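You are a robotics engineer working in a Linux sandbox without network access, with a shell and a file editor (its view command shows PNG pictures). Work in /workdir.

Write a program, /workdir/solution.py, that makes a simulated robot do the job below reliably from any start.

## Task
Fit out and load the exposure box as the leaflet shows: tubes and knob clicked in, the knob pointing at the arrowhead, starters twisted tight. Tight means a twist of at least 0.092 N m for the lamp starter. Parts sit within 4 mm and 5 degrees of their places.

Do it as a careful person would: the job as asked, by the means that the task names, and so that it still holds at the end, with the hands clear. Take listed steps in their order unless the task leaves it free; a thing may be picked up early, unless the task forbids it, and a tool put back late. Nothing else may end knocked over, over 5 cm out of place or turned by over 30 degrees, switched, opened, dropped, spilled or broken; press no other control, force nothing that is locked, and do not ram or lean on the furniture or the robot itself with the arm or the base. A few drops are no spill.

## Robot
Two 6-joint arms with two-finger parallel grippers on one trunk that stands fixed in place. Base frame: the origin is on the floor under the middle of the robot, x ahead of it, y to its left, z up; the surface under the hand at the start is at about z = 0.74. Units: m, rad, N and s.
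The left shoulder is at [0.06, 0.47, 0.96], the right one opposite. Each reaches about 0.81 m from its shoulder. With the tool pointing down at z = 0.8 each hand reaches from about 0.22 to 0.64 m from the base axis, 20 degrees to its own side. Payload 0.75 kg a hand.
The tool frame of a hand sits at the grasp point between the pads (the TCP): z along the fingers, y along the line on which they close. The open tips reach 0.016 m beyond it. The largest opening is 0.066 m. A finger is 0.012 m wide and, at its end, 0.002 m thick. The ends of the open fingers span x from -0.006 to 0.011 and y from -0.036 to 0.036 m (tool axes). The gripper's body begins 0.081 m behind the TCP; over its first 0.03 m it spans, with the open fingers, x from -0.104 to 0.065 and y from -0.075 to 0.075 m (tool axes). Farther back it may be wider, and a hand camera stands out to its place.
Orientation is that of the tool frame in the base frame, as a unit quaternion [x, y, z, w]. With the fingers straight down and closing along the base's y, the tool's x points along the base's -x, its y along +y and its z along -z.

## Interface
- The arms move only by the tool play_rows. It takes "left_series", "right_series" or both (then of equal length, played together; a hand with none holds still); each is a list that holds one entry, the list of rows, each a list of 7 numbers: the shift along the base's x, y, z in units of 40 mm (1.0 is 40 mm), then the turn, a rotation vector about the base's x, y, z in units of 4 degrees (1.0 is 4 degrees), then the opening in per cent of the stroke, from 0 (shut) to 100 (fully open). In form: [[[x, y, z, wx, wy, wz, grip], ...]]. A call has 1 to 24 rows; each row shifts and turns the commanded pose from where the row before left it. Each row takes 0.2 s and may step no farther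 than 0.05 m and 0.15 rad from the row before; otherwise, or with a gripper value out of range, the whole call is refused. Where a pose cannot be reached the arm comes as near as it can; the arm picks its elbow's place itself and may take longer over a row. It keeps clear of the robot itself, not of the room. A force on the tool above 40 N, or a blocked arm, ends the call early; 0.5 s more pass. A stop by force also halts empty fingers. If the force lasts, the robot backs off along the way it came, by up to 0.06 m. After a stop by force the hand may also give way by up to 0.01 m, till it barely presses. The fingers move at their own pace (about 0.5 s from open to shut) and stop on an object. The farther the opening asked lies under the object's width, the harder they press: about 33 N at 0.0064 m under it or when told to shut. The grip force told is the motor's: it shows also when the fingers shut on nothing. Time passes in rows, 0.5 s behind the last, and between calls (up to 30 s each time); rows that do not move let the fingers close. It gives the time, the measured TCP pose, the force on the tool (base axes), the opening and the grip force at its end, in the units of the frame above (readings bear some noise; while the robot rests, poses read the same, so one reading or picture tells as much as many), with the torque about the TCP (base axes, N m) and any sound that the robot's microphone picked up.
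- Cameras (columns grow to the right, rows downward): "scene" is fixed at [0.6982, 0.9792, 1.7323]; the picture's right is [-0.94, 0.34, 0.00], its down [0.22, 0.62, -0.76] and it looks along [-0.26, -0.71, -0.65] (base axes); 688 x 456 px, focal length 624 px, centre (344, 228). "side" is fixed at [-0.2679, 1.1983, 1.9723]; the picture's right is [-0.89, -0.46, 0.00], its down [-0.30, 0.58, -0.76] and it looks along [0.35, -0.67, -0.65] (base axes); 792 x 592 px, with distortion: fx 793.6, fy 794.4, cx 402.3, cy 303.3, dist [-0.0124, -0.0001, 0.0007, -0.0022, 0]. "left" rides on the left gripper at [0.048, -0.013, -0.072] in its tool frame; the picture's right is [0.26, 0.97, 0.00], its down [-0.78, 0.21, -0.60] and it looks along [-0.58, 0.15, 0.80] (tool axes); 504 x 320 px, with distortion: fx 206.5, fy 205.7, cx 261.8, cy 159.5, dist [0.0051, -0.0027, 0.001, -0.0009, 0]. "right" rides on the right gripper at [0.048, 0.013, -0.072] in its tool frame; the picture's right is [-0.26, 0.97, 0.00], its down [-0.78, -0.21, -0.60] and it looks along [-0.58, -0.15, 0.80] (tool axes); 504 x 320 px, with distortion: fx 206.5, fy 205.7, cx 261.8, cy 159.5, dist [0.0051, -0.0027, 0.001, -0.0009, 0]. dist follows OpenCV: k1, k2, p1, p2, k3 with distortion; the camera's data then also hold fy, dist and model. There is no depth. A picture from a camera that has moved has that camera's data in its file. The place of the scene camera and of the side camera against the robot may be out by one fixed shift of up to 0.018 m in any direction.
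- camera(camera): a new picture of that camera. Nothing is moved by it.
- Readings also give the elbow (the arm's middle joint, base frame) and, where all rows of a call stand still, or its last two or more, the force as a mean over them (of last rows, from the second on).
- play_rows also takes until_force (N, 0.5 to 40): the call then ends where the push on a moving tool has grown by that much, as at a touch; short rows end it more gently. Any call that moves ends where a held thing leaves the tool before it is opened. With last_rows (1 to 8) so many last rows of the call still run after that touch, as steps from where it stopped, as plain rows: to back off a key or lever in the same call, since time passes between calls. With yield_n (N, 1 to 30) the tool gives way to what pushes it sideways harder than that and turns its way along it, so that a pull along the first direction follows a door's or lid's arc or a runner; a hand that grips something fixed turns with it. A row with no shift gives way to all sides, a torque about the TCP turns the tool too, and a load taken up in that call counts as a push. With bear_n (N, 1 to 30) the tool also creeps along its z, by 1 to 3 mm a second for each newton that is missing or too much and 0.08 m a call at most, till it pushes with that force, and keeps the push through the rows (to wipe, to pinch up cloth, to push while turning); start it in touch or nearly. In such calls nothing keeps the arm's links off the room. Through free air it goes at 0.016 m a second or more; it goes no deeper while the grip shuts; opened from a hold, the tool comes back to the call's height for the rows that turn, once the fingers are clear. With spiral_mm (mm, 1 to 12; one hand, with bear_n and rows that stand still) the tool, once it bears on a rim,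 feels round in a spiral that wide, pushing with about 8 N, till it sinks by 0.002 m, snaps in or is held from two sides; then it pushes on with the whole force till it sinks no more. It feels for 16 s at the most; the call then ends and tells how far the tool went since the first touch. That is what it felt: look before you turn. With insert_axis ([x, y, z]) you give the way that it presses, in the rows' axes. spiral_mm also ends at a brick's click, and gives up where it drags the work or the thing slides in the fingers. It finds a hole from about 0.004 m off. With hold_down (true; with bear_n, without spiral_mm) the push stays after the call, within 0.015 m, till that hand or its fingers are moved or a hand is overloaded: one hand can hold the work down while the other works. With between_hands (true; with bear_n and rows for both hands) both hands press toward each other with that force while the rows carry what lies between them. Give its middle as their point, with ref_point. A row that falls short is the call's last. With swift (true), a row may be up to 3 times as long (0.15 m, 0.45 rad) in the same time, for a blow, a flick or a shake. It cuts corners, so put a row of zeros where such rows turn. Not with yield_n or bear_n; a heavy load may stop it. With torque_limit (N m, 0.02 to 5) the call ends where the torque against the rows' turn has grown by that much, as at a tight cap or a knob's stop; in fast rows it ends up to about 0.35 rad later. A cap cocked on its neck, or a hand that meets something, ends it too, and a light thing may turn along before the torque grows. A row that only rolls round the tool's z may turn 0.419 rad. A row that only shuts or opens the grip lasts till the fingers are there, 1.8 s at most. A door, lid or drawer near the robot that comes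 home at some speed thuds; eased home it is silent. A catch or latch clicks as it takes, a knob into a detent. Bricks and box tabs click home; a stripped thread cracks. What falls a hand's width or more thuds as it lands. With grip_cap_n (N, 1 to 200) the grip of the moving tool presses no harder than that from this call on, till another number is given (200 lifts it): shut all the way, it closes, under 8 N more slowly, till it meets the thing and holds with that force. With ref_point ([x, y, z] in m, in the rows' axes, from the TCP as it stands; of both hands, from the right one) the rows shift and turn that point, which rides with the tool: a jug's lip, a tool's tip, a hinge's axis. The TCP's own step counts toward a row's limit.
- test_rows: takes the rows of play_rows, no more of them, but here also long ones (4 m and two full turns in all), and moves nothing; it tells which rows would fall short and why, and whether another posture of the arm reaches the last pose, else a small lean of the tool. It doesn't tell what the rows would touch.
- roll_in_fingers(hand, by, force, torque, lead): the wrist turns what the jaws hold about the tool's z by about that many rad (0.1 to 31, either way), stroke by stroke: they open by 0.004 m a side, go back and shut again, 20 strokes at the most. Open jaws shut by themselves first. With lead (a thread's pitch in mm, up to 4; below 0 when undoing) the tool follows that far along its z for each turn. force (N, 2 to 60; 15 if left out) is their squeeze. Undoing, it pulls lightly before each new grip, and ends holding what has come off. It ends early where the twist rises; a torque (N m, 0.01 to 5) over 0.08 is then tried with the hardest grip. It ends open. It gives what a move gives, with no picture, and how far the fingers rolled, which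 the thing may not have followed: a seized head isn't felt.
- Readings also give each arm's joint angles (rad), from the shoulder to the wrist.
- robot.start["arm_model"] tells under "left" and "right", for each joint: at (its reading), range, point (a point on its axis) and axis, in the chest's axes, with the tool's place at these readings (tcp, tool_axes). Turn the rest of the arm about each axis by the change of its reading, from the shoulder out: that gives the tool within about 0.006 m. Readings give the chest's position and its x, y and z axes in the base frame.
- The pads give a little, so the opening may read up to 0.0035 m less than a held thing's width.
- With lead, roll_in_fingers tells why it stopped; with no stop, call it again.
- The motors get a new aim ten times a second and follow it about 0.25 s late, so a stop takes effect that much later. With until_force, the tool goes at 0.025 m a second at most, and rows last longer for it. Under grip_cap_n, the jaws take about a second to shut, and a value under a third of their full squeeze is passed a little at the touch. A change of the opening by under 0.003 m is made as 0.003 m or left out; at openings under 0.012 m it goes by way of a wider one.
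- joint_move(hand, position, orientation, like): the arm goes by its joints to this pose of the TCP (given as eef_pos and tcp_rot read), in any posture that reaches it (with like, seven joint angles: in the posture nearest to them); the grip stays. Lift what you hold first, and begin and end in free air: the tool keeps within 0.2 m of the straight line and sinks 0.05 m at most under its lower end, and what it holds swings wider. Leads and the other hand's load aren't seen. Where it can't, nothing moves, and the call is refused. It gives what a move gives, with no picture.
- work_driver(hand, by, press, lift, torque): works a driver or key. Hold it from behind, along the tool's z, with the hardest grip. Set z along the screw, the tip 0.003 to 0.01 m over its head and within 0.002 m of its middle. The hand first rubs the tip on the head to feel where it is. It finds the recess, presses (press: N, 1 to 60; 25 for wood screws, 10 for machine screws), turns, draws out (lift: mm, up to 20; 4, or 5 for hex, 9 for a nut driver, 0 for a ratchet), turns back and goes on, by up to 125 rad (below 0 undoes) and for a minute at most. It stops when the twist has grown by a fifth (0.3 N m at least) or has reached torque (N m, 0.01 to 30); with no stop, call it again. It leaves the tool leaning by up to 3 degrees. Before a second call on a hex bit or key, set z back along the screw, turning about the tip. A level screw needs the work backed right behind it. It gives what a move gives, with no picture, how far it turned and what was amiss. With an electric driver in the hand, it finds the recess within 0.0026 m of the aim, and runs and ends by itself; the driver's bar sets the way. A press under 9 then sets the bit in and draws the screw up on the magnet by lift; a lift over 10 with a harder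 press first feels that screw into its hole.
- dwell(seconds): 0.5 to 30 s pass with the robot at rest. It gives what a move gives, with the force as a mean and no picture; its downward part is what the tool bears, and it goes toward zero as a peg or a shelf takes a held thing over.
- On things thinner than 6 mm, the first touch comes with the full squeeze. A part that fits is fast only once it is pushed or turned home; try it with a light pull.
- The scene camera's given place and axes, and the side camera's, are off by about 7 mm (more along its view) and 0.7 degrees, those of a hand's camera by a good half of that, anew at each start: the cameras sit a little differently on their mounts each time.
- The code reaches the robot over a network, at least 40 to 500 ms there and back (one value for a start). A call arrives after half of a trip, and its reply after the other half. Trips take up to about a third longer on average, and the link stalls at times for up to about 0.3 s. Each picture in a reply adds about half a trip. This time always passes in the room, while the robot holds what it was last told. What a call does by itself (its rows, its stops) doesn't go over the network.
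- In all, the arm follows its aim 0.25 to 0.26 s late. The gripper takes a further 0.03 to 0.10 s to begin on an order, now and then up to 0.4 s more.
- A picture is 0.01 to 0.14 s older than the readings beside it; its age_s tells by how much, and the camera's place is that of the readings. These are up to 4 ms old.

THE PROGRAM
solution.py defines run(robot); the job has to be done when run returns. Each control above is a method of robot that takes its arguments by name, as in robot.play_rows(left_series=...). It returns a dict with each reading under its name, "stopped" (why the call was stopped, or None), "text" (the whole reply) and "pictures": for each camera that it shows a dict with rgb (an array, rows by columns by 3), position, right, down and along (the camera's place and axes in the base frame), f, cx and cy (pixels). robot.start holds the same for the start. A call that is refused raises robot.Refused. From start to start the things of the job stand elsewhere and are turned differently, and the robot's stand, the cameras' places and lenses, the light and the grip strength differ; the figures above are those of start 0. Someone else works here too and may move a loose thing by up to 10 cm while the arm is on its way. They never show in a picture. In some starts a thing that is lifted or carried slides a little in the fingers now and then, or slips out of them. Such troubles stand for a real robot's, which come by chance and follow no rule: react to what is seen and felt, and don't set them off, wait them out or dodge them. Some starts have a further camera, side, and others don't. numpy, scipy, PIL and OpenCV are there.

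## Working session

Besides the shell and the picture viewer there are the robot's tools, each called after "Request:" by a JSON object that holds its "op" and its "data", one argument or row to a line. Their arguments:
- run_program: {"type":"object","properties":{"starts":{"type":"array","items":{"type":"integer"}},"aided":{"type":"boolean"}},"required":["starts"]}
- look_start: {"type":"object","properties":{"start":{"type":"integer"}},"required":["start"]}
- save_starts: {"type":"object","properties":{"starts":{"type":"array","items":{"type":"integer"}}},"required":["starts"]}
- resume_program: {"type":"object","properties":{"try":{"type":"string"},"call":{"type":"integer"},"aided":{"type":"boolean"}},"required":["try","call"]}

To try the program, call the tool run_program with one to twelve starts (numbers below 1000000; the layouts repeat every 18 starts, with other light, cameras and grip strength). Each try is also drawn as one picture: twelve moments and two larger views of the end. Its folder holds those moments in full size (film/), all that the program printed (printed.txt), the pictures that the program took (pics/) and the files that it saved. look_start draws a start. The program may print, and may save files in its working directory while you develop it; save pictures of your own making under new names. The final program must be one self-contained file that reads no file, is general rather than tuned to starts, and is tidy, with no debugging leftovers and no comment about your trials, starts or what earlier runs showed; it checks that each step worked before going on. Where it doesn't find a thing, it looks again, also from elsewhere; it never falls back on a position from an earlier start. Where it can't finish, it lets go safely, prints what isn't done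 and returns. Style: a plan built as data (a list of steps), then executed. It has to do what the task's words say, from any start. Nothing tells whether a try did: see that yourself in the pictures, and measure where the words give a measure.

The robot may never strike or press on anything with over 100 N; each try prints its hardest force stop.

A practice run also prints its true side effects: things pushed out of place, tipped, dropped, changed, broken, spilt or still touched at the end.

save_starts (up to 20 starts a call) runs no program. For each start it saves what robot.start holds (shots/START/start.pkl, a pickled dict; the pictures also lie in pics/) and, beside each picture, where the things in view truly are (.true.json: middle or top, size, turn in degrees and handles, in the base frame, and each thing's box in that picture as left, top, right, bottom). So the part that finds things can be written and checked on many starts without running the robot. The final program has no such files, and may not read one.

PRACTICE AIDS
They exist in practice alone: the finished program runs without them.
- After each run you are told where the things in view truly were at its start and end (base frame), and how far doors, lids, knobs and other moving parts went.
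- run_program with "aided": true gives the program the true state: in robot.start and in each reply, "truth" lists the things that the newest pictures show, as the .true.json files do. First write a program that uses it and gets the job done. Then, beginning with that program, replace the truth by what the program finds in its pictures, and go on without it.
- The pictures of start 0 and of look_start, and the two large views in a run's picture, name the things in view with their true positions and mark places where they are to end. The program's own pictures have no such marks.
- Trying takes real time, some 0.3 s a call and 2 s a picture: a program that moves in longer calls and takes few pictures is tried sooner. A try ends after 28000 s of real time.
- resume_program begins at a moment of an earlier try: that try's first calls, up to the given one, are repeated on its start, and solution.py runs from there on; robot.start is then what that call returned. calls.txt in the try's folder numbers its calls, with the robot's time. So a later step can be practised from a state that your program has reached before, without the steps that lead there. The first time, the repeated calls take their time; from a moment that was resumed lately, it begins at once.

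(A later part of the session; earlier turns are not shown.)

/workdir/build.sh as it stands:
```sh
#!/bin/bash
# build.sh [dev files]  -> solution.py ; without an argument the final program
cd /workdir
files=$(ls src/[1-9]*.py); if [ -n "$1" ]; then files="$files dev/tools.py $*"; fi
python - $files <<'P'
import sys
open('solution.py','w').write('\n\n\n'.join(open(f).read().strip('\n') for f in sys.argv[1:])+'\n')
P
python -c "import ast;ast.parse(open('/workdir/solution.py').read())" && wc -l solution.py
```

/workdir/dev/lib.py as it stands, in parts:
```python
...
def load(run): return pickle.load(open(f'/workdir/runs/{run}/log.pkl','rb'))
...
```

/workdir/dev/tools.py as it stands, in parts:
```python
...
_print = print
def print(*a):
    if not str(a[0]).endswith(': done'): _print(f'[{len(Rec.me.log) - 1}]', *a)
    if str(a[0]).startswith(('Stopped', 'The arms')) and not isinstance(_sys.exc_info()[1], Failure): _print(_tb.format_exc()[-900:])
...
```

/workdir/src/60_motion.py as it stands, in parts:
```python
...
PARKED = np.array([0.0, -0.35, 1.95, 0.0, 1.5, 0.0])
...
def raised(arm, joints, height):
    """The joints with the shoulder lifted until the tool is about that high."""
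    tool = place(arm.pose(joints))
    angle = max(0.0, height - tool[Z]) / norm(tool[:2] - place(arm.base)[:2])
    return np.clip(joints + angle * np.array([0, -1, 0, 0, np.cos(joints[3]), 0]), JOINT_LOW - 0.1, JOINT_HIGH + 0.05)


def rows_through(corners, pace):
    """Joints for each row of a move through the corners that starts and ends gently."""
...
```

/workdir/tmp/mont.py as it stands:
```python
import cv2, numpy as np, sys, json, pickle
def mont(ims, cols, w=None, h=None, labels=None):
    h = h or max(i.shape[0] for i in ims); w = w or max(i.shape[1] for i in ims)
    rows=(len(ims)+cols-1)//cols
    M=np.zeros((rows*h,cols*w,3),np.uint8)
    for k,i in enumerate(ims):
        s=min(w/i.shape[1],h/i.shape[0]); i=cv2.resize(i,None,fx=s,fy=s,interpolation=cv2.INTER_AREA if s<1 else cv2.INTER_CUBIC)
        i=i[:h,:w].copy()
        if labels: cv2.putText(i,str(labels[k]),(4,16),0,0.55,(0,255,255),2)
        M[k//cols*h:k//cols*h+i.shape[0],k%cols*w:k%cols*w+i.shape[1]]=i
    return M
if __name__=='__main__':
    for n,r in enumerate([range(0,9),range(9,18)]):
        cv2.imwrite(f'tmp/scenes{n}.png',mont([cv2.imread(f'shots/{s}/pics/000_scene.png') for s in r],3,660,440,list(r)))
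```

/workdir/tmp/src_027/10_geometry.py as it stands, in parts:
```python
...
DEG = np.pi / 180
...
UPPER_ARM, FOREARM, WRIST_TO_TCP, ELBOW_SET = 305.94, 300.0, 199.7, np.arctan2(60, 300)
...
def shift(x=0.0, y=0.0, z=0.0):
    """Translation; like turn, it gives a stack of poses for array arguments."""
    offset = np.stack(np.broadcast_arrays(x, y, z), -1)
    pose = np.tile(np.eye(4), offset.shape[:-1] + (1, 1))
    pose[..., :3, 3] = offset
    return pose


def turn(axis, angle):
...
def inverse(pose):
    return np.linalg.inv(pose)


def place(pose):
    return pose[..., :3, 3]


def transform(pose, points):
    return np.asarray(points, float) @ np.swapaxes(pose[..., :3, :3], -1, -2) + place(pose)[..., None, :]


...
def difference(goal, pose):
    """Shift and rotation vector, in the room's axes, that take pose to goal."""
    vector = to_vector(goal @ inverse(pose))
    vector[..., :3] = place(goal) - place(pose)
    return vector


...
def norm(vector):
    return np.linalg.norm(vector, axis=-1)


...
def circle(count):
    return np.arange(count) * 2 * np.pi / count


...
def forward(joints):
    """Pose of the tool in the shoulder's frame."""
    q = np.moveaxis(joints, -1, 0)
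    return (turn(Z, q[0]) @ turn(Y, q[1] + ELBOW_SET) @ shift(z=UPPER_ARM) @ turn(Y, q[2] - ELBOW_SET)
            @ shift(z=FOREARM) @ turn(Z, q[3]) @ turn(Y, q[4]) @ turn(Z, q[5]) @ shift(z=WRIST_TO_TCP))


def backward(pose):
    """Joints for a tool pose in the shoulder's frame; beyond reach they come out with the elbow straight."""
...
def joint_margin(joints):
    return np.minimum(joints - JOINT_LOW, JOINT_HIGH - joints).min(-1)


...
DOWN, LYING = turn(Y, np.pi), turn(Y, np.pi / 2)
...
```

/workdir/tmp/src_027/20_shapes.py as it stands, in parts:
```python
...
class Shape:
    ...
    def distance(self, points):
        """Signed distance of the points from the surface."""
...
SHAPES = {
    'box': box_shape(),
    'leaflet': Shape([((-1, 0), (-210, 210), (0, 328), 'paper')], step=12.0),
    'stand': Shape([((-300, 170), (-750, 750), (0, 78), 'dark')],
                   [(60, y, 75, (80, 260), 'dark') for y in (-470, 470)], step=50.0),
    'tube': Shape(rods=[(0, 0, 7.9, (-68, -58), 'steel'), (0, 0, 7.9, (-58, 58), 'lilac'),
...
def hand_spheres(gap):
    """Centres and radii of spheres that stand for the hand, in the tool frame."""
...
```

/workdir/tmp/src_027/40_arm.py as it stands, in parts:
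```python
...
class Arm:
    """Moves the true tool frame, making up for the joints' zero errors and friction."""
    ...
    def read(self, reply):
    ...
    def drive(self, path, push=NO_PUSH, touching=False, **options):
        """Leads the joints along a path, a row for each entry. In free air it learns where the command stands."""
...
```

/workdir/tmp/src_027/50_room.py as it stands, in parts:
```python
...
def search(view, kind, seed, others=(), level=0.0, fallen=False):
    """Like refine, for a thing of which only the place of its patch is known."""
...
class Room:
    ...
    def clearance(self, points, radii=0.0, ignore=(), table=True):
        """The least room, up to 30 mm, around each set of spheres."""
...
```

View /workdir/start0/pics/000_scene.png

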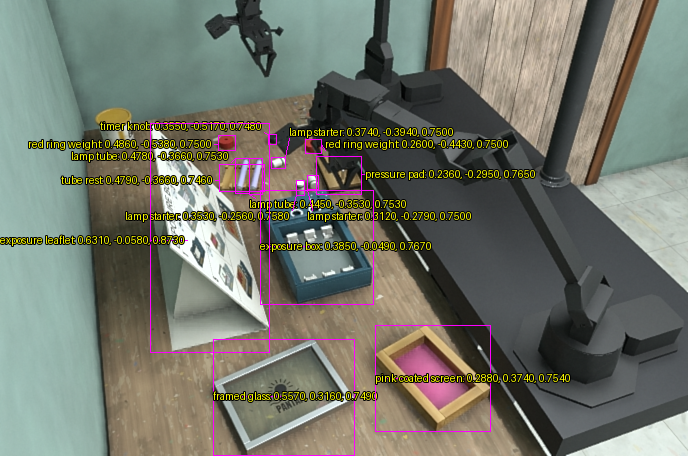

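```bash
cd /workdir && grep -l test_rows dev/*.py; cat dev/lib.py; cat dev/tr.py; ls runs | tr '\n' ' '; du -sh runs
```

```text
dev/e10.py
"""loads the sources as one namespace, for offline work"""
import glob as _g, pickle, json, os, time, sys
sys.path.insert(0,'/workdir/tmp')
for _f in sorted(_g.glob('/workdir/src/[1-8]*.py')): exec(compile(open(_f).read(),_f,'exec'))
from mont import mont
np.set_printoptions(precision=2,suppress=True,linewidth=200)
def load(run): return pickle.load(open(f'/workdir/runs/{run}/log.pkl','rb'))
_maps={}
def picture(run,log,i,cam):
    if run not in _maps:
        m={}
        for c in('left','right','scene','side'):
            files=sorted(_g.glob(f'/workdir/runs/{run}/pics/*_{c}.png'),key=lambda f:int(os.path.basename(f).split('_')[0]))
            idx=[k for k,e in enumerate(log) if c in (e[2].get('pictures') or {})]
            m.update({(k,c):f for k,f in zip(idx[::-1],files[::-1])})
        _maps[run]=m
    return dict(log[i][2]['pictures'][cam],rgb=cv2.imread(_maps[run][i,cam])[:,:,::-1].copy())
def draw(v,items=(),k=2,mask=False,gamma=0.75):
    im=255*(np.clip(v.rgb[:,:,::-1],0,255)/255)**gamma
    if mask: im[...,2]+=60*(1-v.free)
    im=cv2.resize(np.clip(im,0,255).astype(np.uint8),None,fx=k,fy=k,interpolation=cv2.INTER_CUBIC)
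    for kind,M in items:
        for p in (visible_edges(v,SHAPES[kind],M,())[1]+0.5)*k-0.5: cv2.circle(im,(int(p[0]*16),int(p[1]*16)),12,(0,0,255),-1,cv2.LINE_AA,4)
    return im
def show(ims,cols,w,h,labels=None): cv2.imwrite('/workdir/tmp/a.png',mont(ims,cols,w,h,labels) if labels else mont(ims,cols,w,h))
def told(p):
    M=shift(*(np.array(p['position'])*1000-[0,0,740])); M[:3,:3]=Rotation.from_matrix(np.array([p['right'],p['down'],p['along']]).T).as_matrix(); return M
def tcp(r,s):
    M=shift(*(np.array(r[s+'_eef_pos'])*1000-[0,0,740])); M[:3,:3]=Rotation.from_quat(r[s+'_tcp_rot']).as_matrix(); return M
def plot(D,w=420,h=280,title='',dots=False,x=None):
    D=np.asarray(D,float).reshape(len(D),-1); im=np.full((h,w,3),255,np.uint8); lo,hi=min(D.min(),0),max(D.max(),0)+1e-9
    x=np.arange(len(D)) if x is None else np.asarray(x,float); xs=35+(x-x.min())/max(np.ptp(x),1e-9)*(w-45); fy=lambda y:h-12-(y-lo)/(hi-lo)*(h-30)
    st=10**np.floor(np.log10((hi-lo)/2)); st*=2 if (hi-lo)/st>10 else 1
    for y in np.arange(np.ceil(lo/st)*st,hi,st): cv2.line(im,(30,int(fy(y))),(w,int(fy(y))),(215,215,215) if abs(y)>1e-9 else (0,0,0)); cv2.putText(im,f'{y:g}'[:5],(0,int(fy(y))+4),0,.38,(0,0,0))
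    for c,d in zip([(0,0,220),(0,160,0),(220,0,0),(0,170,220),(200,0,200),(120,120,120)],D.T):
        P=np.c_[xs,fy(d)].astype(np.int32)
        if dots:
            for p in P: cv2.circle(im,tuple(p),2,c,-1)
        else: cv2.polylines(im,[P],False,c,1,cv2.LINE_AA)
    cv2.putText(im,f'{title} x:{x.min():.3g}..{x.max():.3g}',(40,12),0,.45,(0,0,0)); return im
exec(open('/workdir/dev/tools.py').read().split('def true_pose')[1].split('def extra')[0].join(['def true_pose','']))
_casts={}
def cast_of(run,log,side):
    if (run,side) not in _casts:
        c=[view_at(run,log,i,0).own_cast() for i in [i for i,e in enumerate(log) if e[0]=='camera' and e[1]['camera']==side][:18]]
        _casts[run,side]=np.median([x for x in c if x is not None],0)
    return _casts[run,side]
def views(run,whats,log=None):
    """(view, tags, true things in the estimated world) with the final calibration"""
    log=log or load(run); cal={t['side']:t['cal'] for _,_,_,t in log if 'cal' in t}
    tb=[true_pose(t)[1] for e in log for t in e[2].get('truth',[]) if 'box' in t['name']][0]; W=views.W=cal["right"][3]@inverse(tb)
    for i,(n,kw,r,t) in enumerate(log):
        if n=='camera' and t.get('what') in whats:
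            zero,base,mount=cal[t['side']][:3]; v=View(picture(run,log,i,t['side']),base@forward(t['joints']+zero)@mount,cast_of(run,log,t['side']))
            for side,part in product((-1,1),(np.vstack([FINGER_TIP,FINGER_WAIST,FINGER_ROOT]),KNUCKLE)): v.cover(transform(inverse(mount),on_finger(part,t['gap'],side)))
            T=[true_pose(x) for x in r['truth']]
            yield v,t,[Thing(k,W@M) for k,M in T if k in SHAPES]
def crop(v,items,k=3,pad=12):
    uv=np.vstack([v.project(transform(M,SHAPES[kd].points)) for kd,M in items]); lo=np.clip(uv.min(0)-pad,0,v.size-8).astype(int)*k; hi=np.clip(uv.max(0)+pad,8,v.size).astype(int)*k
    return draw(v,items,k)[lo[1]:hi[1],lo[0]:hi[0]]
RUNS8=[f'008_start{n}' for n in(0,2,3,6,10,15)]
def layout(k):
    """arms and a room from the truth of a saved start"""
    class R: start=pickle.load(open(f'/workdir/shots/{k}/start.pkl','rb'))
    T={}
    for f in _g.glob(f'/workdir/shots/{k}/pics/*.true.json'):
        for t in json.load(open(f))['things']: T[t['name'],tuple(np.round(t['centre'],2))]=t
    room=Room(); room.things+=[Thing(*true_pose(t)) for t in T.values() if true_pose(t)[0] in SHAPES]
    room.all('box')[0].fitted=True; room.bare=5.*((GRID[...,0]>room.box.pose[0,3]-200)&(abs(GRID[...,1])<650))
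    for t in T.values():
        if "rest" in t["name"]: room.covered=9.*(abs(transform(inverse(true_pose(t)[1]),GRID)[...,:2])<52).all(-1)
    return [Arm(R,'left'),Arm(R,'right')],room
def shots_of(run,whats,log=None):
    """(index, view as the program had it, tags, true things in the estimated world)"""
    log=log or load(run); cal={t['side']:t['cal'] for _,_,_,t in log if 'cal' in t}
    tb=[true_pose(t)[1] for e in log for t in e[2].get('truth',[]) if 'box' in t['name']][0]; W=views.W=cal["right"][3]@inverse(tb)
    for i,(n,kw,r,t) in enumerate(log):
        if n=='camera' and t.get('what') in whats:
            v=View(picture(run,log,i,t['side']),t['pose'],cast_of(run,log,t['side']))
            for side,part in product((-1,1),(np.vstack([FINGER_TIP,FINGER_WAIST,FINGER_ROOT]),KNUCKLE)): v.cover(transform(inverse(t['mount']),on_finger(part,t['gap'],side)))
            yield i,v,t,[Thing(k,W@M) for k,M in map(true_pose,r['truth']) if k in SHAPES]

def view_at(run,log,i,cast=1):
    """the picture of call i as the program had it"""
    t=log[i][3]; v=View(picture(run,log,i,t['side']),t['pose'],cast_of(run,log,t['side']) if cast else np.zeros(3)); v.joints=t['joints']
    for side,part in product((-1,1),(np.vstack([FINGER_TIP,FINGER_WAIST,FINGER_ROOT]),KNUCKLE)): v.cover(transform(inverse(t['mount']),on_finger(part,t['gap'],side)))
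    return v
def world(log):
    """true -> estimated world"""
    return [t['box'] for *_,t in log if 'box' in t][0]@inverse([true_pose(t)[1] for e in log for t in e[2].get('truth',[]) if 'box' in t['name']][0])

def replay_view(a,run,log,i):
    """Arm.view of the present code on a logged picture"""
    t=log[i][3]; a.joints,a.gap=t['joints'],t['gap']
    class R:
        @staticmethod
        def camera(camera): return dict(pictures={camera:picture(run,log,i,camera)})
    a.robot=R; return a.view()
def stored(kind,*whats):
    if not hasattr(stored,'D'): stored.D=pickle.load(open('/workdir/tmp/views.pkl','rb'))
    for d in stored.D:
        if d['kind']==kind and d['what'] in whats:
            v=View(dict(d['pic'],rgb=cv2.imread(d['file'])[:,:,::-1].copy()),d['pose'],d['cast'])
            for side,part in product((-1,1),(np.vstack([FINGER_TIP,FINGER_WAIST,FINGER_ROOT]),KNUCKLE)): v.cover(transform(inverse(d['mount']),on_finger(part,d['gap'],side)))
            yield d,v
def err_of(P,M):
    """error of P against truth M in the truth's axes (mm, deg), modulo half turns"""
    e=to_vector(inverse(M)@P)
    if abs(e[5])>2: e=to_vector(inverse(M)@P@turn(Z,np.pi))
    return e*[1,1,1,1/DEG,1/DEG,1/DEG]
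def from_ck(path):
    _,As,R=pickle.load(open(path,'rb')); arms=[]
    for d in As:
        a=Arm.__new__(Arm); a.__dict__.update(d); a.held=a.held and Thing(**a.held); a.grasp=a.grasp and Grasp(**a.grasp); arms.append(a)
    room=Room(); room.__dict__.update(R); room.things=[Thing(**t) for t in room.things]
    return arms,room
"""trace: python dev/tr.py RUN [first last | step]"""
exec(open('/workdir/dev/lib.py').read())
np.set_printoptions(precision=1)
run=sys.argv[1]; log=load(run) if run!='mock' else pickle.load(open('/workdir/tmp/log.pkl','rb'))
a=sys.argv[2:]
tb=[true_pose(t)[1] for e in log for t in e[2].get('truth',[]) if 'box' in t['name']]; eb=[t['box'] for *_,t in log if 'box' in t]
W=eb[0]@inverse(tb[0]) if tb and eb else None
def V(v,d=1): return '('+','.join(f'{x:.{d}f}' for x in v)+')'
if not a:
    last=None
    for i,(n,kw,r,t) in enumerate(log):
        if t.get('step')!=last: last=t.get('step'); print(f"\n{i} t={r.get('time_s',0):.0f} cpu={t.get('cpu',0):.0f} {last}:",end=' ')
        for x in t.get('notes',[]): print(f'[{i}]',x,end=' ')
        if r.get('stopped'): print(f'[{i}] STOP',r['stopped'][:40],end=' ')
    print(); sys.exit()
for i,(n,kw,r,t) in enumerate(log):
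    if not (int(a[0])<=i<=int(a[1]) if a[0].isdigit() else t.get('step','').replace(' ','')==a[0]): continue
    st='>'.join(x for x in t.get('stack',[])[-4:] if x not in('command','drive','run','persist','carry_out','put_in','view')); s=t.get('side')
    o=f'{i} {s and s[0]} {st}'
    if n=='play_rows' and 'pose' not in t: continue
    if n=='play_rows':
        o+=' '+V(place(t['pose']))
        if 'goal' in t: o+=' err'+V(place(t['pose'])-place(t['goal']))
        if np.any(t.get('push',0)): o+=f" push{-t['push'][2]:.0f}"
        if 'travel' not in st: o+=' F'+V(r[s+'_contact_force'],0)+f" g{1000*r[s+'_finger_gap']:.1f}"
        if 'twist' in st: o+=f" Tz{r[s+'_wrist_torque'][2]:.2f} j6 {t['joints'][5]/DEG:.0f}"
        if t['held'] and 'travel' not in st: o+=' held'+V(place(t['pose']@t['held'][1]))
        if t['held'] and 'travel' not in st and W is not None and r.get('truth'):
            P=t['pose']@t['held'][1]; T=[(W@true_pose(x)[1],x['tilt']) for x in r['truth'] if true_pose(x)[0]==t['held'][0]]
            if T: M,tl=min(T,key=lambda M:norm(place(M[0])-place(P))); o+=' true'+V(place(M))+f' {tl:.0f}'+(f' yaw{np.arctan2(M[1,0],M[0,0])/DEG:.0f}/{np.arctan2(P[1,0],P[0,0])/DEG:.0f}' if t['held'][0] in('knob','screen','pad','glass') else '')
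        o+=' '.join(' '+l[:90] for l in r['text'].split('\n') if l.startswith('heard') or 'reach' in l)+(' STOP '+r['stopped'][:60] if r.get('stopped') else '')
    elif n=='camera':
        if 'as_seen' in t: o+=' seen'+V(place(t['as_seen']@t['pose']@inverse(t['mount']))-place(t['pose']@inverse(t['mount'])))
        if 'held_after' in t:
            d=difference(t['held_after'],t['held'][1]); o+=' inhand'+V(d[:3])+V(d[3:]/DEG)
            if W is not None:
                P=t['pose']@inverse(t['mount'])@t['held_after']; T=[W@M for k,M in map(true_pose,r['truth']) if k==t['held'][0]]
                if T: M=min(T,key=lambda M:norm(place(M)-place(P))); o+=' est-true'+V(place(P)-place(M))+' tilt%.1f'%min(x['tilt'] if true_pose(x)[0]==t['held'][0] and norm(place(W@true_pose(x)[1])-place(M))<.1 else 999 for x in r['truth'])
    print(o,*[x.replace('array','').replace('np.True_','T').replace('np.False_','F') for x in t.get('notes',[])])
002_start1 003_start1 004_start1 005_start1 006_start0 006_start11 006_start13 006_start8 007_start0 007_start6 008_start0 008_start10 008_start15 008_start2 008_start3 008_start6 009_start2 010_start11 010_start2 011_start2 012_start0 012_start1 013_start1 014_start0 014_start3 014_start8 015_start3 016_start3 017_start0 017_start3 017_start8 018_start18 018_start20 018_start24 018_start29 018_start30 018_start34 019_start18 019_start20 019_start29 019_start34 020_start36 020_start38 020_start39 020_start42 020_start43 020_start47 020_start49 020_start52 020_start53 021_start36 021_start39 021_start42 021_start47 022_start36 022_start39 022_start42 022_start47 023_start36 023_start42 023_start53 023_start54 023_start8 024_start55 024_start58 024_start59 024_start63 024_start64 024_start68 025_start72 025_start74 025_start78 025_start79 025_start84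 025_start88 026_start101 026_start103 026_start105 026_start107 026_start93 026_start98 027_start111 027_start116 027_start119 027_start121 027_start123 027_start125 028_start200 028_start201 028_start202 028_start203 028_start204 028_start205 2.5G	runs
```

```bash
cd /workdir && cat dev/e10.py | head -40; python - <<'E'
exec(open('/workdir/dev/lib.py').read())
for run in sorted(os.listdir('runs')):
    try: log=load(run)
    except Exception: continue
    L=[e for e in log if e[0]=='test_rows']
    if L:
        print(run,len(L)); 
        for e in L[:4]: print(e[2]['text'][:700]); print([k for k in e[2]])
        break
log=load('028_start200'); print(log[211][2]['text'])
E
```

```text
import re
def main(robot):
    r = robot.start; P = shift(*(np.array(r['right_eef_pos']) * 1000 - [0, 0, 740])); P[:3, :3] = Rotation.from_quat(r['right_tcp_rot']).as_matrix()
    for y, heads, tilts in ((-30, (0, 45, 90, 135, 180, -90), (0,)), (-250, (0, 90), (0,)), (-30, (0, 180), (15, -15))):
        for h, tl in product(heads, tilts):
            o = []
            for x in range(190, 281, 10):
                G = shift(x, y, 100) @ turn(Z, h * DEG) @ DOWN @ turn(Y, tl * DEG)
                M = displaced(P, difference(G, P) * (0, 0, 0, 1, 1, 1)); M[:3, 3] = (330, y, 150)
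                rows = [[*(d / np.repeat([40, 4 * DEG], 3)).tolist(), 40] for d in [difference(M, P), difference(G, M)] + [np.array([0, 0, -5., 0, 0, 0])] * 20]
                t = robot.test_rows(right_series=[rows])['text']
                m = re.search(r'short: rows? (\d+)', t)
                o.append(f"{100 - 5 * (int(m[1]) - 2)}{'' if 'body' in t else '?'}" if m else '-')
            _print(y, h, tl, *o)
015_start3 99
right hand would fall short: row 2 (row 2: the arm would meet the robot's body; short by 0.061 m and 0.0 rad; no clear posture reaches the last pose from here; it does with the tool turned by [0.0, 0.524, 0.0] rad about the base axes)
['stopped', 'text', 'right hand would fall short', 'pictures']
right hand would fall short: row 2 (row 2: the arm would meet the robot's body; short by 0.02 m and 0.0 rad; no clear posture reaches the last pose from here; it does with the tool turned by [0.0, 0.524, 0.0] rad about the base axes)
['stopped', 'text', 'right hand would fall short', 'pictures']
right hand would fall short: row 2 (row 2: the arm would meet the robot's body; short by 0.02 m and 0.0 rad; no clear posture reaches the last pose from here; it does with the tool turned by [0.0, 0.262, 0.0] rad about the base axes)
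['stopped', 'text', 'right hand would fall short', 'pictures']
right hand would fall short: row 2 (row 2: the arm would meet the robot's body; short by 0.019 m and 0.0 rad; no clear posture reaches the last pose from here; it does with the tool turned by [-0.192, 0.192, 0.0] rad about the base axes)
['stopped', 'text', 'right hand would fall short', 'pictures']
time_s: 436.8
left_eef_pos: [0.3363, 0.0508, 0.8437]
left_tcp_rot: [0.911, -0.029, 0.41, 0.03]
left_contact_force: [-1.6, 0.2, 3.2]
left_wrist_torque: [0.1, -0.11, 0.27]
left_finger_gap: 0.0196
left_finger_force: 31.8
left_joint angles: [1.265, 0.55, 0.0, 1.791, -1.201, 0.829, -1.063]
left_elbow: [0.123, 0.2722, 1.1851]
left hand out of reach, approached as far as the arm can: row 8 (row 8: the arm would meet the robot's body; short by 0.014 m and 0.017 rad)
right_eef_pos: [0.3173, -0.4742, 1.0535]
right_tcp_rot: [0.001, 0.999, 0.007, 0.032]
right_contact_force: [3.7, -0.1, 0.5]
right_wrist_torque: [-0.02, -0.07, -0.01]
right_finger_gap: 0.0322
right_finger_force: 0.0
right_joint angles: [-0.028, -0.377, 0.0, 1.976, 0.016, 1.48, -0.026]
right_elbow: [0.005, -0.4681, 1.2609]
left joints allow a turn about the tool's z of: [1.92, -4.014]
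chest position: [0.0, 0.0002, 0.9598]
chest axes: [[1.0, 0.0, 0.0], [0.0, 1.0, 0.0], [0.0, 0.0, 1.0]]
```

```bash
cd /workdir && cat > dev/e25.py <<'E'
def main(robot):
    arms = [Arm(robot, 'left'), Arm(robot, 'right')]
    for arm in arms:
        arm.drive(rows_through([arm.joints, raised(arm, arm.joints, 300), raised(arm, PARKED, 300)], 38))
    rng = np.random.default_rng(int(1e4 * abs(robot.start['left_eef_pos'][0]))); out = []
    while len(out) < 450:
        arm = arms[len(out) % 2]
        a, tl = rng.uniform(0, 2 * np.pi), 58 * DEG * rng.uniform() ** 0.6
        P = shift(rng.uniform(330, 720), 0, -220 + rng.choice([rng.uniform(10, 110), rng.uniform(10, 330)])) @ turn(Z, a) @ turn(Y, tl) @ turn(Z, rng.uniform(0, 2 * np.pi)) @ DOWN
        q = backward(P)
        if joint_margin(q) < 0.02: continue
        yaws = -arm.outward * np.linspace(0.75, 1.55, 21)
        Q = np.tile(q, (21, 1)); Q[:, 0] = yaws
        path = np.vstack([np.linspace(arm.aim, Q[0], 5)[:-1], Q])
        poses = forward(path); steps = difference(poses[1:], poses[:-1]) / np.repeat([40, 4 * DEG], 3)
        try: t = robot._r.test_rows(**{f'{arm.side}_series': [[[*s.tolist(), 50] for s in steps]]})['text']
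        except robot.Refused as e: t = 'REFUSED ' + str(e)
        out.append((arm.side, path[1:], arm.base, t))
        if len(out) % 50 == 0: _pk.dump(out, open('sweeps.pkl', 'wb'))
    for o in out[:5]: _print(o[3][:200])
E
./build.sh dev/e25.py
```

```text
2101 solution.py
```

Request:
{"op": "run_program", "data": {
  "starts": [0,1,2],
  "aided": true
}}

```text
start 0: the program ran to its end; ended at 66 s after 452 calls; force stops 0; side effects: none; picture: runs/029_start0/film.png
truly, at the start (base frame, m): framed glass middle [0.557, 0.316, 0.749], turned -170.0 degrees; pink coated screen middle [0.288, 0.374, 0.754], turned 105.0 degrees; pressure pad middle [0.236, -0.295, 0.765], turned -94.0 degrees; red ring weight middle [0.486, -0.538, 0.75], turned -110.0 degrees; red ring weight middle [0.26, -0.443, 0.75], turned -105.0 degrees; lamp tube middle [0.445, -0.353, 0.753], turned -111.0 degrees; lamp starter middle [0.312, -0.279, 0.75], turned 87.0 degrees; lamp tube middle [0.478, -0.366, 0.753], turned -111.0 degrees; lamp starter middle [0.353, -0.256, 0.758], turned -60.0 degrees; lamp tube middle [0.61, -0.427, 0.748], turned 88.0 degrees; lamp starter middle [0.374, -0.394, 0.75], turned -162.0 degrees; timer knob middle [0.355, -0.517, 0.748], turned 97.0 degrees; exposure box middle [0.385, -0.049, 0.767], turned -90.0 degrees; tube rest middle [0.479, -0.366, 0.746], turned -111.0 degrees; exposure leaflet middle [0.631, -0.058, 0.873], turned -92.0 degrees
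truly, at the end (base frame, m): framed glass middle [0.557, 0.316, 0.749], turned -170.0 degrees; pink coated screen middle [0.288, 0.374, 0.754], turned 105.0 degrees; pressure pad middle [0.236, -0.295, 0.765], turned -94.0 degrees; red ring weight middle [0.486, -0.538, 0.75], turned -110.0 degrees; red ring weight middle [0.26, -0.443, 0.75], turned -105.0 degrees; lamp tube middle [0.445, -0.353, 0.753], turned -111.0 degrees; lamp starter middle [0.312, -0.279, 0.75], turned 87.0 degrees; lamp tube middle [0.478, -0.366, 0.753], turned -111.0 degrees; lamp starter middle [0.353, -0.256, 0.758], turned -60.0 degrees; lamp tube middle [0.61, -0.427, 0.748], turned 88.0 degrees; lamp starter middle [0.374, -0.394, 0.75], turned -162.0 degrees; timer knob middle [0.355, -0.517, 0.748], turned 97.0 degrees; tube rest middle [0.479, -0.366, 0.746], turned -111.0 degrees
left hand would fall short: row 18, 19, 20, 21, 22, 23, 24 (row 18: the arm would meet the robot's body; short by 0.015 m and 0.035 rad; no clear posture reaches the last pose from here)
right hand would fall short: row 14, 15, 16, 17, 18, 19, 20, 21, 22, 23, 24 (row 14: the arm would meet the robot's body; short by 0.004 m and 0.017 rad; no clear posture reaches the last pose from he
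left hand would fall short: row 13, 14, 15, 16, 17, 18, 19, 20, 21, 22, 23, 24 (row 13: the arm would meet the robot's body; short by 0.019 m and 0.035 rad; no clear posture reaches the last pose from
right hand would fall short: row 14, 15, 16, 17, 18, 19, 20, 21, 22, 23, 24 (row 14: the arm would meet the robot's body; short by 0.011 m and 0.035 rad; no clear posture reaches the last pose from he
left hand would fall short: row 19, 20, 21, 22, 23, 24 (row 19: the arm would meet the robot's body; short by 0.015 m and 0.035 rad; no clear posture reaches the last pose from here)
time 6.3 cpu 1 calls 3

start 1: the program ran to its end; ended at 219 s after 452 calls; force stops 0; side effects: none; picture: runs/029_start1/film.png
truly, at the start (base frame, m): framed glass middle [0.539, 0.394, 0.749], turned 14.0 degrees; pink coated screen middle [0.288, 0.298, 0.754], turned -114.0 degrees; pressure pad middle [0.252, -0.292, 0.765], turned -92.0 degrees; red ring weight middle [0.253, -0.405, 0.75], turned -91.0 degrees; red ring weight middle [0.388, -0.385, 0.75], turned -72.0 degrees; lamp tube middle [0.45, -0.306, 0.753], turned -90.0 degrees; lamp starter middle [0.529, -0.138, 0.75], turned 102.0 degrees; lamp tube middle [0.486, -0.307, 0.753], turned -90.0 degrees; lamp starter middle [0.454, -0.206, 0.758], turned -117.0 degrees; lamp tube middle [0.632, -0.306, 0.748], turned 110.0 degrees; lamp starter middle [0.386, -0.227, 0.75], turned -9.0 degrees; timer knob middle [0.484, -0.479, 0.748], turned -92.0 degrees; exposure box middle [0.385, 0.001, 0.767], turned -90.0 degrees; tube rest middle [0.487, -0.307, 0.746], turned -90.0 degrees; exposure leaflet middle [0.665, 0.037, 0.873], turned -93.0 degrees
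truly, at the end (base frame, m): framed glass middle [0.539, 0.394, 0.749], turned 14.0 degrees; pink coated screen middle [0.288, 0.298, 0.754], turned -114.0 degrees; pressure pad middle [0.252, -0.292, 0.765], turned -92.0 degrees; red ring weight middle [0.253, -0.405, 0.75], turned -91.0 degrees; red ring weight middle [0.388, -0.385, 0.75], turned -72.0 degrees; lamp tube middle [0.45, -0.306, 0.753], turned -90.0 degrees; lamp starter middle [0.529, -0.138, 0.75], turned 102.0 degrees; lamp tube middle [0.486, -0.307, 0.753], turned -90.0 degrees; lamp starter middle [0.454, -0.206, 0.758], turned -117.0 degrees; lamp tube middle [0.632, -0.306, 0.748], turned 110.0 degrees; lamp starter middle [0.386, -0.227, 0.75], turned -9.0 degrees; timer knob middle [0.484, -0.479, 0.748], turned -92.0 degrees; tube rest middle [0.487, -0.307, 0.746], turned -90.0 degrees
left hand would fall short: row 18, 19, 20, 21, 22, 23, 24 (row 18: the arm would meet the robot's body; short by 0.008 m and 0.017 rad; no clear posture reaches the last pose from here)
every row is in reach
every row is in reach
right hand would fall short: row 17, 18, 19, 20, 21, 22, 23, 24 (row 17: the arm would meet the robot's body; short by 0.012 m and 0.035 rad; no clear posture reaches the last pose from here)
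left hand would fall short: row 15, 16, 17, 18, 19, 20, 21, 22, 23, 24 (row 15: the arm would meet the robot's body; short by 0.005 m and 0.0 rad; no clear posture reaches the last pose from here)
time 6.6 cpu 1 calls 3

start 2: the program ran to its end; ended at 138 s after 452 calls; force stops 0; side effects: none; picture: runs/029_start2/film.png
truly, at the start (base frame, m): framed glass middle [0.612, 0.403, 0.749], turned 145.0 degrees; pink coated screen middle [0.369, 0.373, 0.754], turned -78.0 degrees; pressure pad middle [0.335, -0.187, 0.765], turned -88.0 degrees; red ring weight middle [0.337, -0.34, 0.75], turned -173.0 degrees; red ring weight middle [0.38, -0.44, 0.75], turned -30.0 degrees; lamp tube middle [0.552, -0.251, 0.753], turned -68.0 degrees; lamp starter middle [0.464, -0.145, 0.75], turned 67.0 degrees; lamp tube middle [0.586, -0.237, 0.753], turned -68.0 degrees; lamp starter middle [0.421, -0.289, 0.75], turned 151.0 degrees; lamp tube middle [0.619, -0.223, 0.753], turned -68.0 degrees; lamp starter middle [0.489, -0.242, 0.758], turned -97.0 degrees; timer knob middle [0.509, -0.367, 0.748], turned -20.0 degrees; exposure box middle [0.485, 0.051, 0.767], turned -90.0 degrees; tube rest middle [0.586, -0.237, 0.746], turned -68.0 degrees
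truly, at the end (base frame, m): framed glass middle [0.612, 0.403, 0.749], turned 145.0 degrees; pink coated screen middle [0.369, 0.373, 0.754], turned -78.0 degrees; pressure pad middle [0.335, -0.187, 0.765], turned -88.0 degrees; red ring weight middle [0.337, -0.34, 0.75], turned -173.0 degrees; red ring weight middle [0.38, -0.44, 0.75], turned -30.0 degrees; lamp tube middle [0.552, -0.251, 0.753], turned -68.0 degrees; lamp starter middle [0.464, -0.145, 0.75], turned 67.0 degrees; lamp tube middle [0.586, -0.237, 0.753], turned -68.0 degrees; lamp starter middle [0.421, -0.289, 0.75], turned 151.0 degrees; lamp tube middle [0.619, -0.223, 0.753], turned -68.0 degrees; lamp starter middle [0.489, -0.242, 0.758], turned -97.0 degrees; timer knob middle [0.509, -0.367, 0.748], turned -20.0 degrees
left hand would fall short: row 14, 15, 16, 17, 18, 19, 20, 21, 22, 23, 24 (row 14: the arm would meet the robot's body; short by 0.021 m and 0.052 rad; no clear posture reaches the last pose from her
right hand would fall short: row 16, 17, 18, 19, 20, 21, 22, 23, 24 (row 16: the arm would meet the robot's body; short by 0.013 m and 0.017 rad; no clear posture reaches the last pose from here)
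left hand would fall short: row 20, 21, 22, 23, 24 (row 20: the arm would meet the robot's body; short by 0.02 m and 0.035 rad; no clear posture reaches the last pose from here)
right hand would fall short: row 12, 13, 14, 15, 16, 17, 18, 19, 20, 21, 22, 23, 24 (row 12: the arm would meet the robot's body; short by 0.017 m and 0.035 rad; no clear posture reaches the last pose
left hand would fall short: row 9, 10, 11, 12, 13, 14, 15, 16, 17, 18, 19, 20, 21, 22, 23, 24 (row 9: the arm would meet the robot's body; short by 0.01 m and 0.035 rad; no clear posture reaches the l
time 6.5 cpu 1 calls 3
```

```bash
cd /workdir && cat > tmp/t111.py <<'E'
exec(open('/workdir/dev/lib.py').read())
D=[]
for k in range(3): D+=pickle.load(open(f'/workdir/runs/029_start{k}/sweeps.pkl','rb'))
Q=[];B=[];S=[];G=[]
other=0
for n,(side,path,base,t) in enumerate(D):
    m=re.search(r'short: rows? ([\d, ]+)',t); rows=[int(x) for x in re.findall(r'\d+',m[1])] if m else []
    if rows and ('body' not in t or rows[0]<4): other+=1; continue
    first=rows[0] if rows else 99
    for i in range(3,min(first,24)):
        q=path[i].copy()
        if side=='left': q=q*[-1,1,1,-1,1,-1]
        Q.append(q);B.append(i+1==first);G.append(n);S.append(side=='left')
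Q,B,G,S=map(np.array,(Q,B,G,S)); print(len(D),other,len(Q),B.sum())
base=D[1][2]
def joints_pts(q):
    q=np.moveaxis(q,-1,0)
    E=base@turn(Z,q[0])@turn(Y,q[1]+ELBOW_SET)@shift(z=UPPER_ARM); W=E@turn(Y,q[2]-ELBOW_SET)@shift(z=FOREARM)
    return place(E),place(W)
E,W=joints_pts(Q); T=base@forward(Q)
pickle.dump((Q,B,G,S,E,W,T,base),open('/workdir/tmp/body.pkl','wb'))
print(place(base))
im=np.full((900,1500,3),255,np.uint8)
for P,c in ((E[B],(255,0,0)),(W[B],(0,0,255)),(place(T[B]),(0,160,0))):
    for p in P:
        cv2.circle(im,(int(500+p[1]),int(850-1.8*p[0])),2,c,-1)
        cv2.circle(im,(int(900+1.3*p[0]),int(850-1.3*p[2])),2,c,-1)
for x in range(0,450,50): cv2.putText(im,str(x),(0,int(850-1.8*x)),0,.4,(0,0,0)); cv2.putText(im,str(x),(int(900+1.3*x),880),0,.4,(0,0,0))
for y in range(-400,400,100): cv2.putText(im,str(y),(500+y,880),0,.4,(0,0,0))
for z in range(0,650,50): cv2.putText(im,str(z),(860,int(850-1.3*z)),0,.4,(0,0,0))
cv2.imwrite('/workdir/tmp/a.png',im)
E
python tmp/t111.py
```

```text
1350 0 20378 900
[  60.1 -469.9  219.9]
```

View /workdir/tmp/a.png

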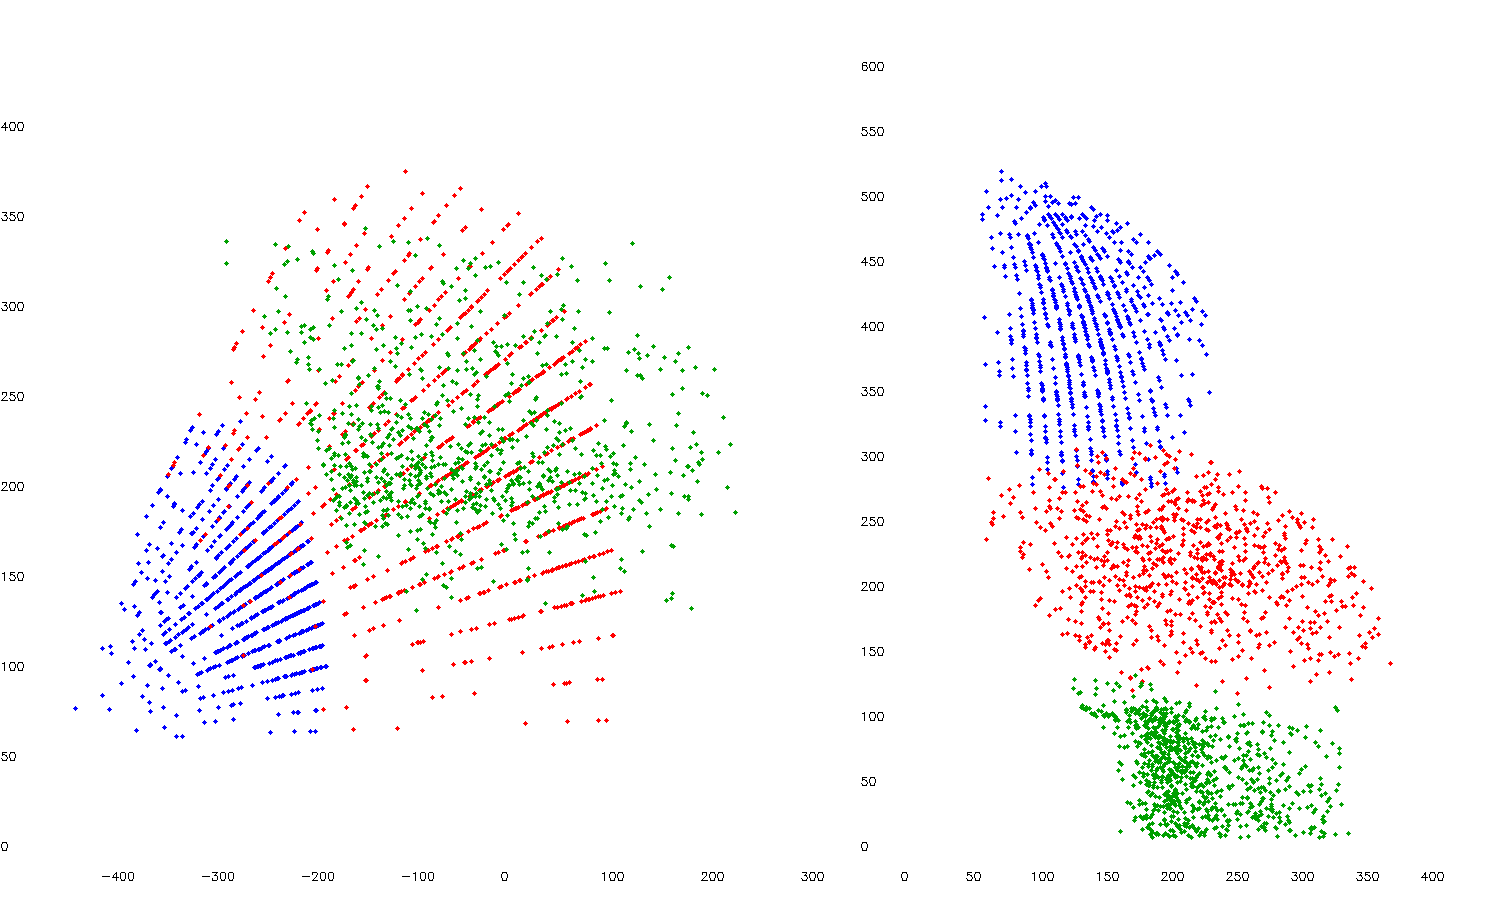

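```bash
cd /workdir && cat > tmp/t112.py <<'E'
exec(open('/workdir/dev/lib.py').read())
Q,B,G,S,E,W,T,base=pickle.load(open('/workdir/tmp/body.pkl','rb'))
T=T.copy()
room=Room(); c,r=hand_spheres(33)
cl=room.clearance(transform(T,c),r,table=False)
cl=np.array([ (SHAPES['stand'].distance(transform(t,c))-r).min() for t in T])
print(np.percentile(cl[B],[0,5,25,50,75,90,95,99,100]))
last=np.r_[B[1:],False]&~B
print(np.percentile(cl[last],[0,5,25,50,75,90,95,99,100]))
# draw the slab's edge line in the tool frame, for blocked poses: nearest points to the tool axis
im=np.full((800,1400,3),255,np.uint8)
for t,k in zip(T[B],cl[B]):
    ys=np.linspace(-400,400,401); P=transform(inverse(t),np.c_[170+0*ys,ys,78+0*ys])
    p=P[np.hypot(P[:,0],P[:,1]).argmin()]
    col=(0,0,255) if k>35 else (0,160,0) if k>22 else (255,0,0)
    cv2.circle(im,(int(350+2*p[0]),int(400-2*p[1])),3,col,-1)
    cv2.circle(im,(int(1050+2*p[0]),int(200-2*p[2])),3,col,-1)
for x in range(-150,151,50): cv2.putText(im,str(x),(350+2*x,790),0,.4,(0,0,0)); cv2.putText(im,str(x),(1050+2*x,790),0,.4,(0,0,0)); cv2.putText(im,str(x),(0,400-2*x),0,.4,(0,0,0))
for z in range(-250,51,50): cv2.putText(im,str(z),(700,200-2*z),0,.4,(0,0,0))
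cv2.imwrite('/workdir/tmp/a.png',im)
E
python tmp/t112.py
```

```text
[-49.36 -25.87  -6.72   4.45  13.01  19.49  22.62  26.75  31.61]
[-33.46 -13.42   5.67  17.5   26.09  31.96  35.5   41.94 222.5 ]
```

View /workdir/tmp/a.png

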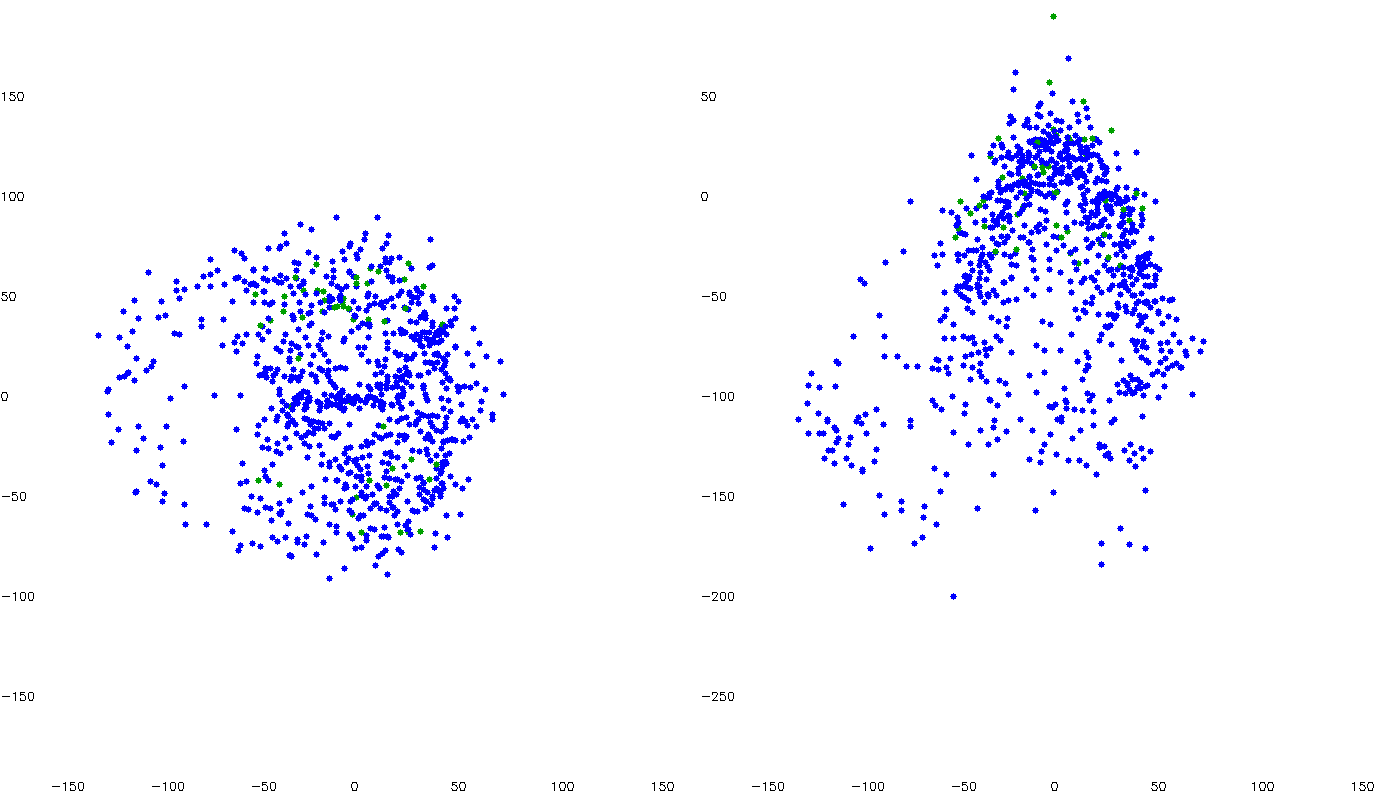

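```bash
cd /workdir && cat > tmp/t113.py <<'E'
exec(open('/workdir/dev/lib.py').read())
D=[]
for k in range(3): D+=pickle.load(open(f'/workdir/runs/029_start{k}/sweeps.pkl','rb'))
base=D[1][2]; TB=[]
for n,(side,path,b,t) in enumerate(D):
    m=re.search(r'short: rows? ([\d, ]+).*?short by ([\d.]+) m',t)
    if not m: continue
    first=int(re.findall(r'\d+',m[1])[0])
    if first<5: continue
    q=path[first-1].copy()
    if side=='left': q=q*[-1,1,1,-1,1,-1]
    r=norm(place(forward(q))[:2]); q[0]-=min(1000*float(m[2])/r,0.04)
    TB.append(base@forward(q))
TB=np.array(TB); pickle.dump(TB,open('/workdir/tmp/tb.pkl','wb')); print(len(TB))
c,r=hand_spheres(33)
def dist(P,x0=170,z0=78):
    a,b=P[...,0]-x0,P[...,2]-z0
    return np.hypot(np.maximum(a,0),np.maximum(b,0))+np.minimum(np.maximum(a,b),0)
d=dist(transform(TB,c))-r
k=d.argmin(1); cl=d.min(1)
for g in np.unique(k):
    s=k==g
    if s.sum()>3: print(g,c[g].round(),r[g],s.sum(),np.percentile(cl[s],[0,25,50,75,100]).round())
E
python tmp/t113.py
```

```text
885
1 [ -2. -19.  16.] 0.0 35 [ 1. 16. 19. 22. 29.]
3 [  3. -19.  16.] 0.0 4 [ 9. 15. 17. 19. 22.]
4 [  8. -16.  16.] 0.0 7 [ 1.  1.  3.  4. 13.]
5 [  8. -19.  16.] 0.0 50 [ 0. 13. 18. 21. 33.]
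11 [ 10. -21.  10.] 0.0 5 [19. 27. 30. 30. 32.]
13 [ -6. -24.   3.] 0.0 7 [14. 19. 21. 22. 29.]
17 [ 11. -24.   3.] 0.0 6 [13. 19. 21. 24. 26.]
19 [ -9. -28.  -5.] 0.0 4 [19. 19. 21. 24. 25.]
23 [ 13. -28.  -5.] 0.0 6 [16. 18. 22. 23. 25.]
25 [-13. -32. -14.] 0.0 5 [13. 17. 20. 21. 29.]
29 [ 14. -32. -14.] 0.0 9 [14. 25. 26. 29. 32.]
31 [-16. -36. -24.] 0.0 8 [17. 20. 27. 29. 30.]
35 [ 16. -36. -24.] 0.0 10 [15. 21. 25. 26. 31.]
43 [-26. -47. -50.] 0.0 8 [ 9. 13. 16. 20. 21.]
47 [ 22. -47. -50.] 0.0 4 [20. 24. 26. 27. 27.]
49 [-2. 19. 16.] 0.0 53 [ 3. 14. 18. 20. 29.]
51 [ 3. 19. 16.] 0.0 4 [17. 19. 22. 25. 27.]
53 [ 8. 19. 16.] 0.0 53 [ 0. 14. 17. 21. 30.]
55 [-4. 21. 10.] 0.0 4 [ 9. 22. 27. 29. 33.]
59 [10. 21. 10.] 0.0 7 [12. 20. 22. 29. 33.]
67 [-9. 28. -5.] 0.0 14 [14. 23. 26. 28. 32.]
71 [13. 28. -5.] 0.0 7 [21. 23. 24. 26. 30.]
73 [-13.  32. -14.] 0.0 10 [23. 24. 25. 27. 31.]
77 [ 14.  32. -14.] 0.0 9 [12. 22. 24. 28. 32.]
79 [-16.  36. -24.] 0.0 6 [25. 26. 28. 31. 32.]
83 [ 16.  36. -24.] 0.0 4 [23. 24. 25. 27. 29.]
85 [-20.  41. -36.] 0.0 11 [17. 20. 23. 26. 33.]
89 [ 19.  41. -36.] 0.0 5 [24. 26. 26. 31. 33.]
91 [-26.  47. -50.] 0.0 7 [10. 13. 18. 21. 26.]
96 [-89. -60. -96.] 20.0 61 [-28. -12.  -1.  10.  25.]
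97 [-89. -36. -96.] 20.0 8 [ 8. 12. 18. 18. 20.]
99 [-89.  12. -96.] 20.0 4 [12. 12. 14. 18. 25.]
100 [-89.  36. -96.] 20.0 4 [ 3.  6.  8.  9. 11.]
101 [-89.  60. -96.] 20.0 87 [-33. -12.   2.  11.  29.]
102 [-66. -60. -96.] 20.0 4 [-27.   2.  14.  20.  29.]
107 [-66.  60. -96.] 20.0 9 [-28. -14. -11.   2.  25.]
108 [-43. -60. -96.] 20.0 8 [-11.  -6.   5.   7.  18.]
113 [-43.  60. -96.] 20.0 13 [-14.  -6.   1.  11.  17.]
126 [ 27. -60. -96.] 20.0 7 [-3. -0.  4.  5. 21.]
131 [ 27.  60. -96.] 20.0 5 [-14.   6.   8.  10.  17.]
132 [ 50. -60. -96.] 20.0 46 [-29. -11.  -3.   3.  22.]
137 [ 50.  60. -96.] 20.0 57 [-24. -16.  -4.   4.  16.]
138 [ 55. -13. -78.] 27.0 49 [-18.  -7.  -2.   9.  23.]
139 [ 55.  13. -78.] 27.0 55 [-10.  -5.   4.  16.  31.]
140 [  0. -62. -72.] 15.0 35 [ 7. 14. 17. 22. 29.]
141 [  0.  62. -72.] 15.0 32 [ 5. 14. 18. 26. 29.]
143 [   0.    0. -200.] 50.0 4 [-3.  3.  6.  6.  7.]
```

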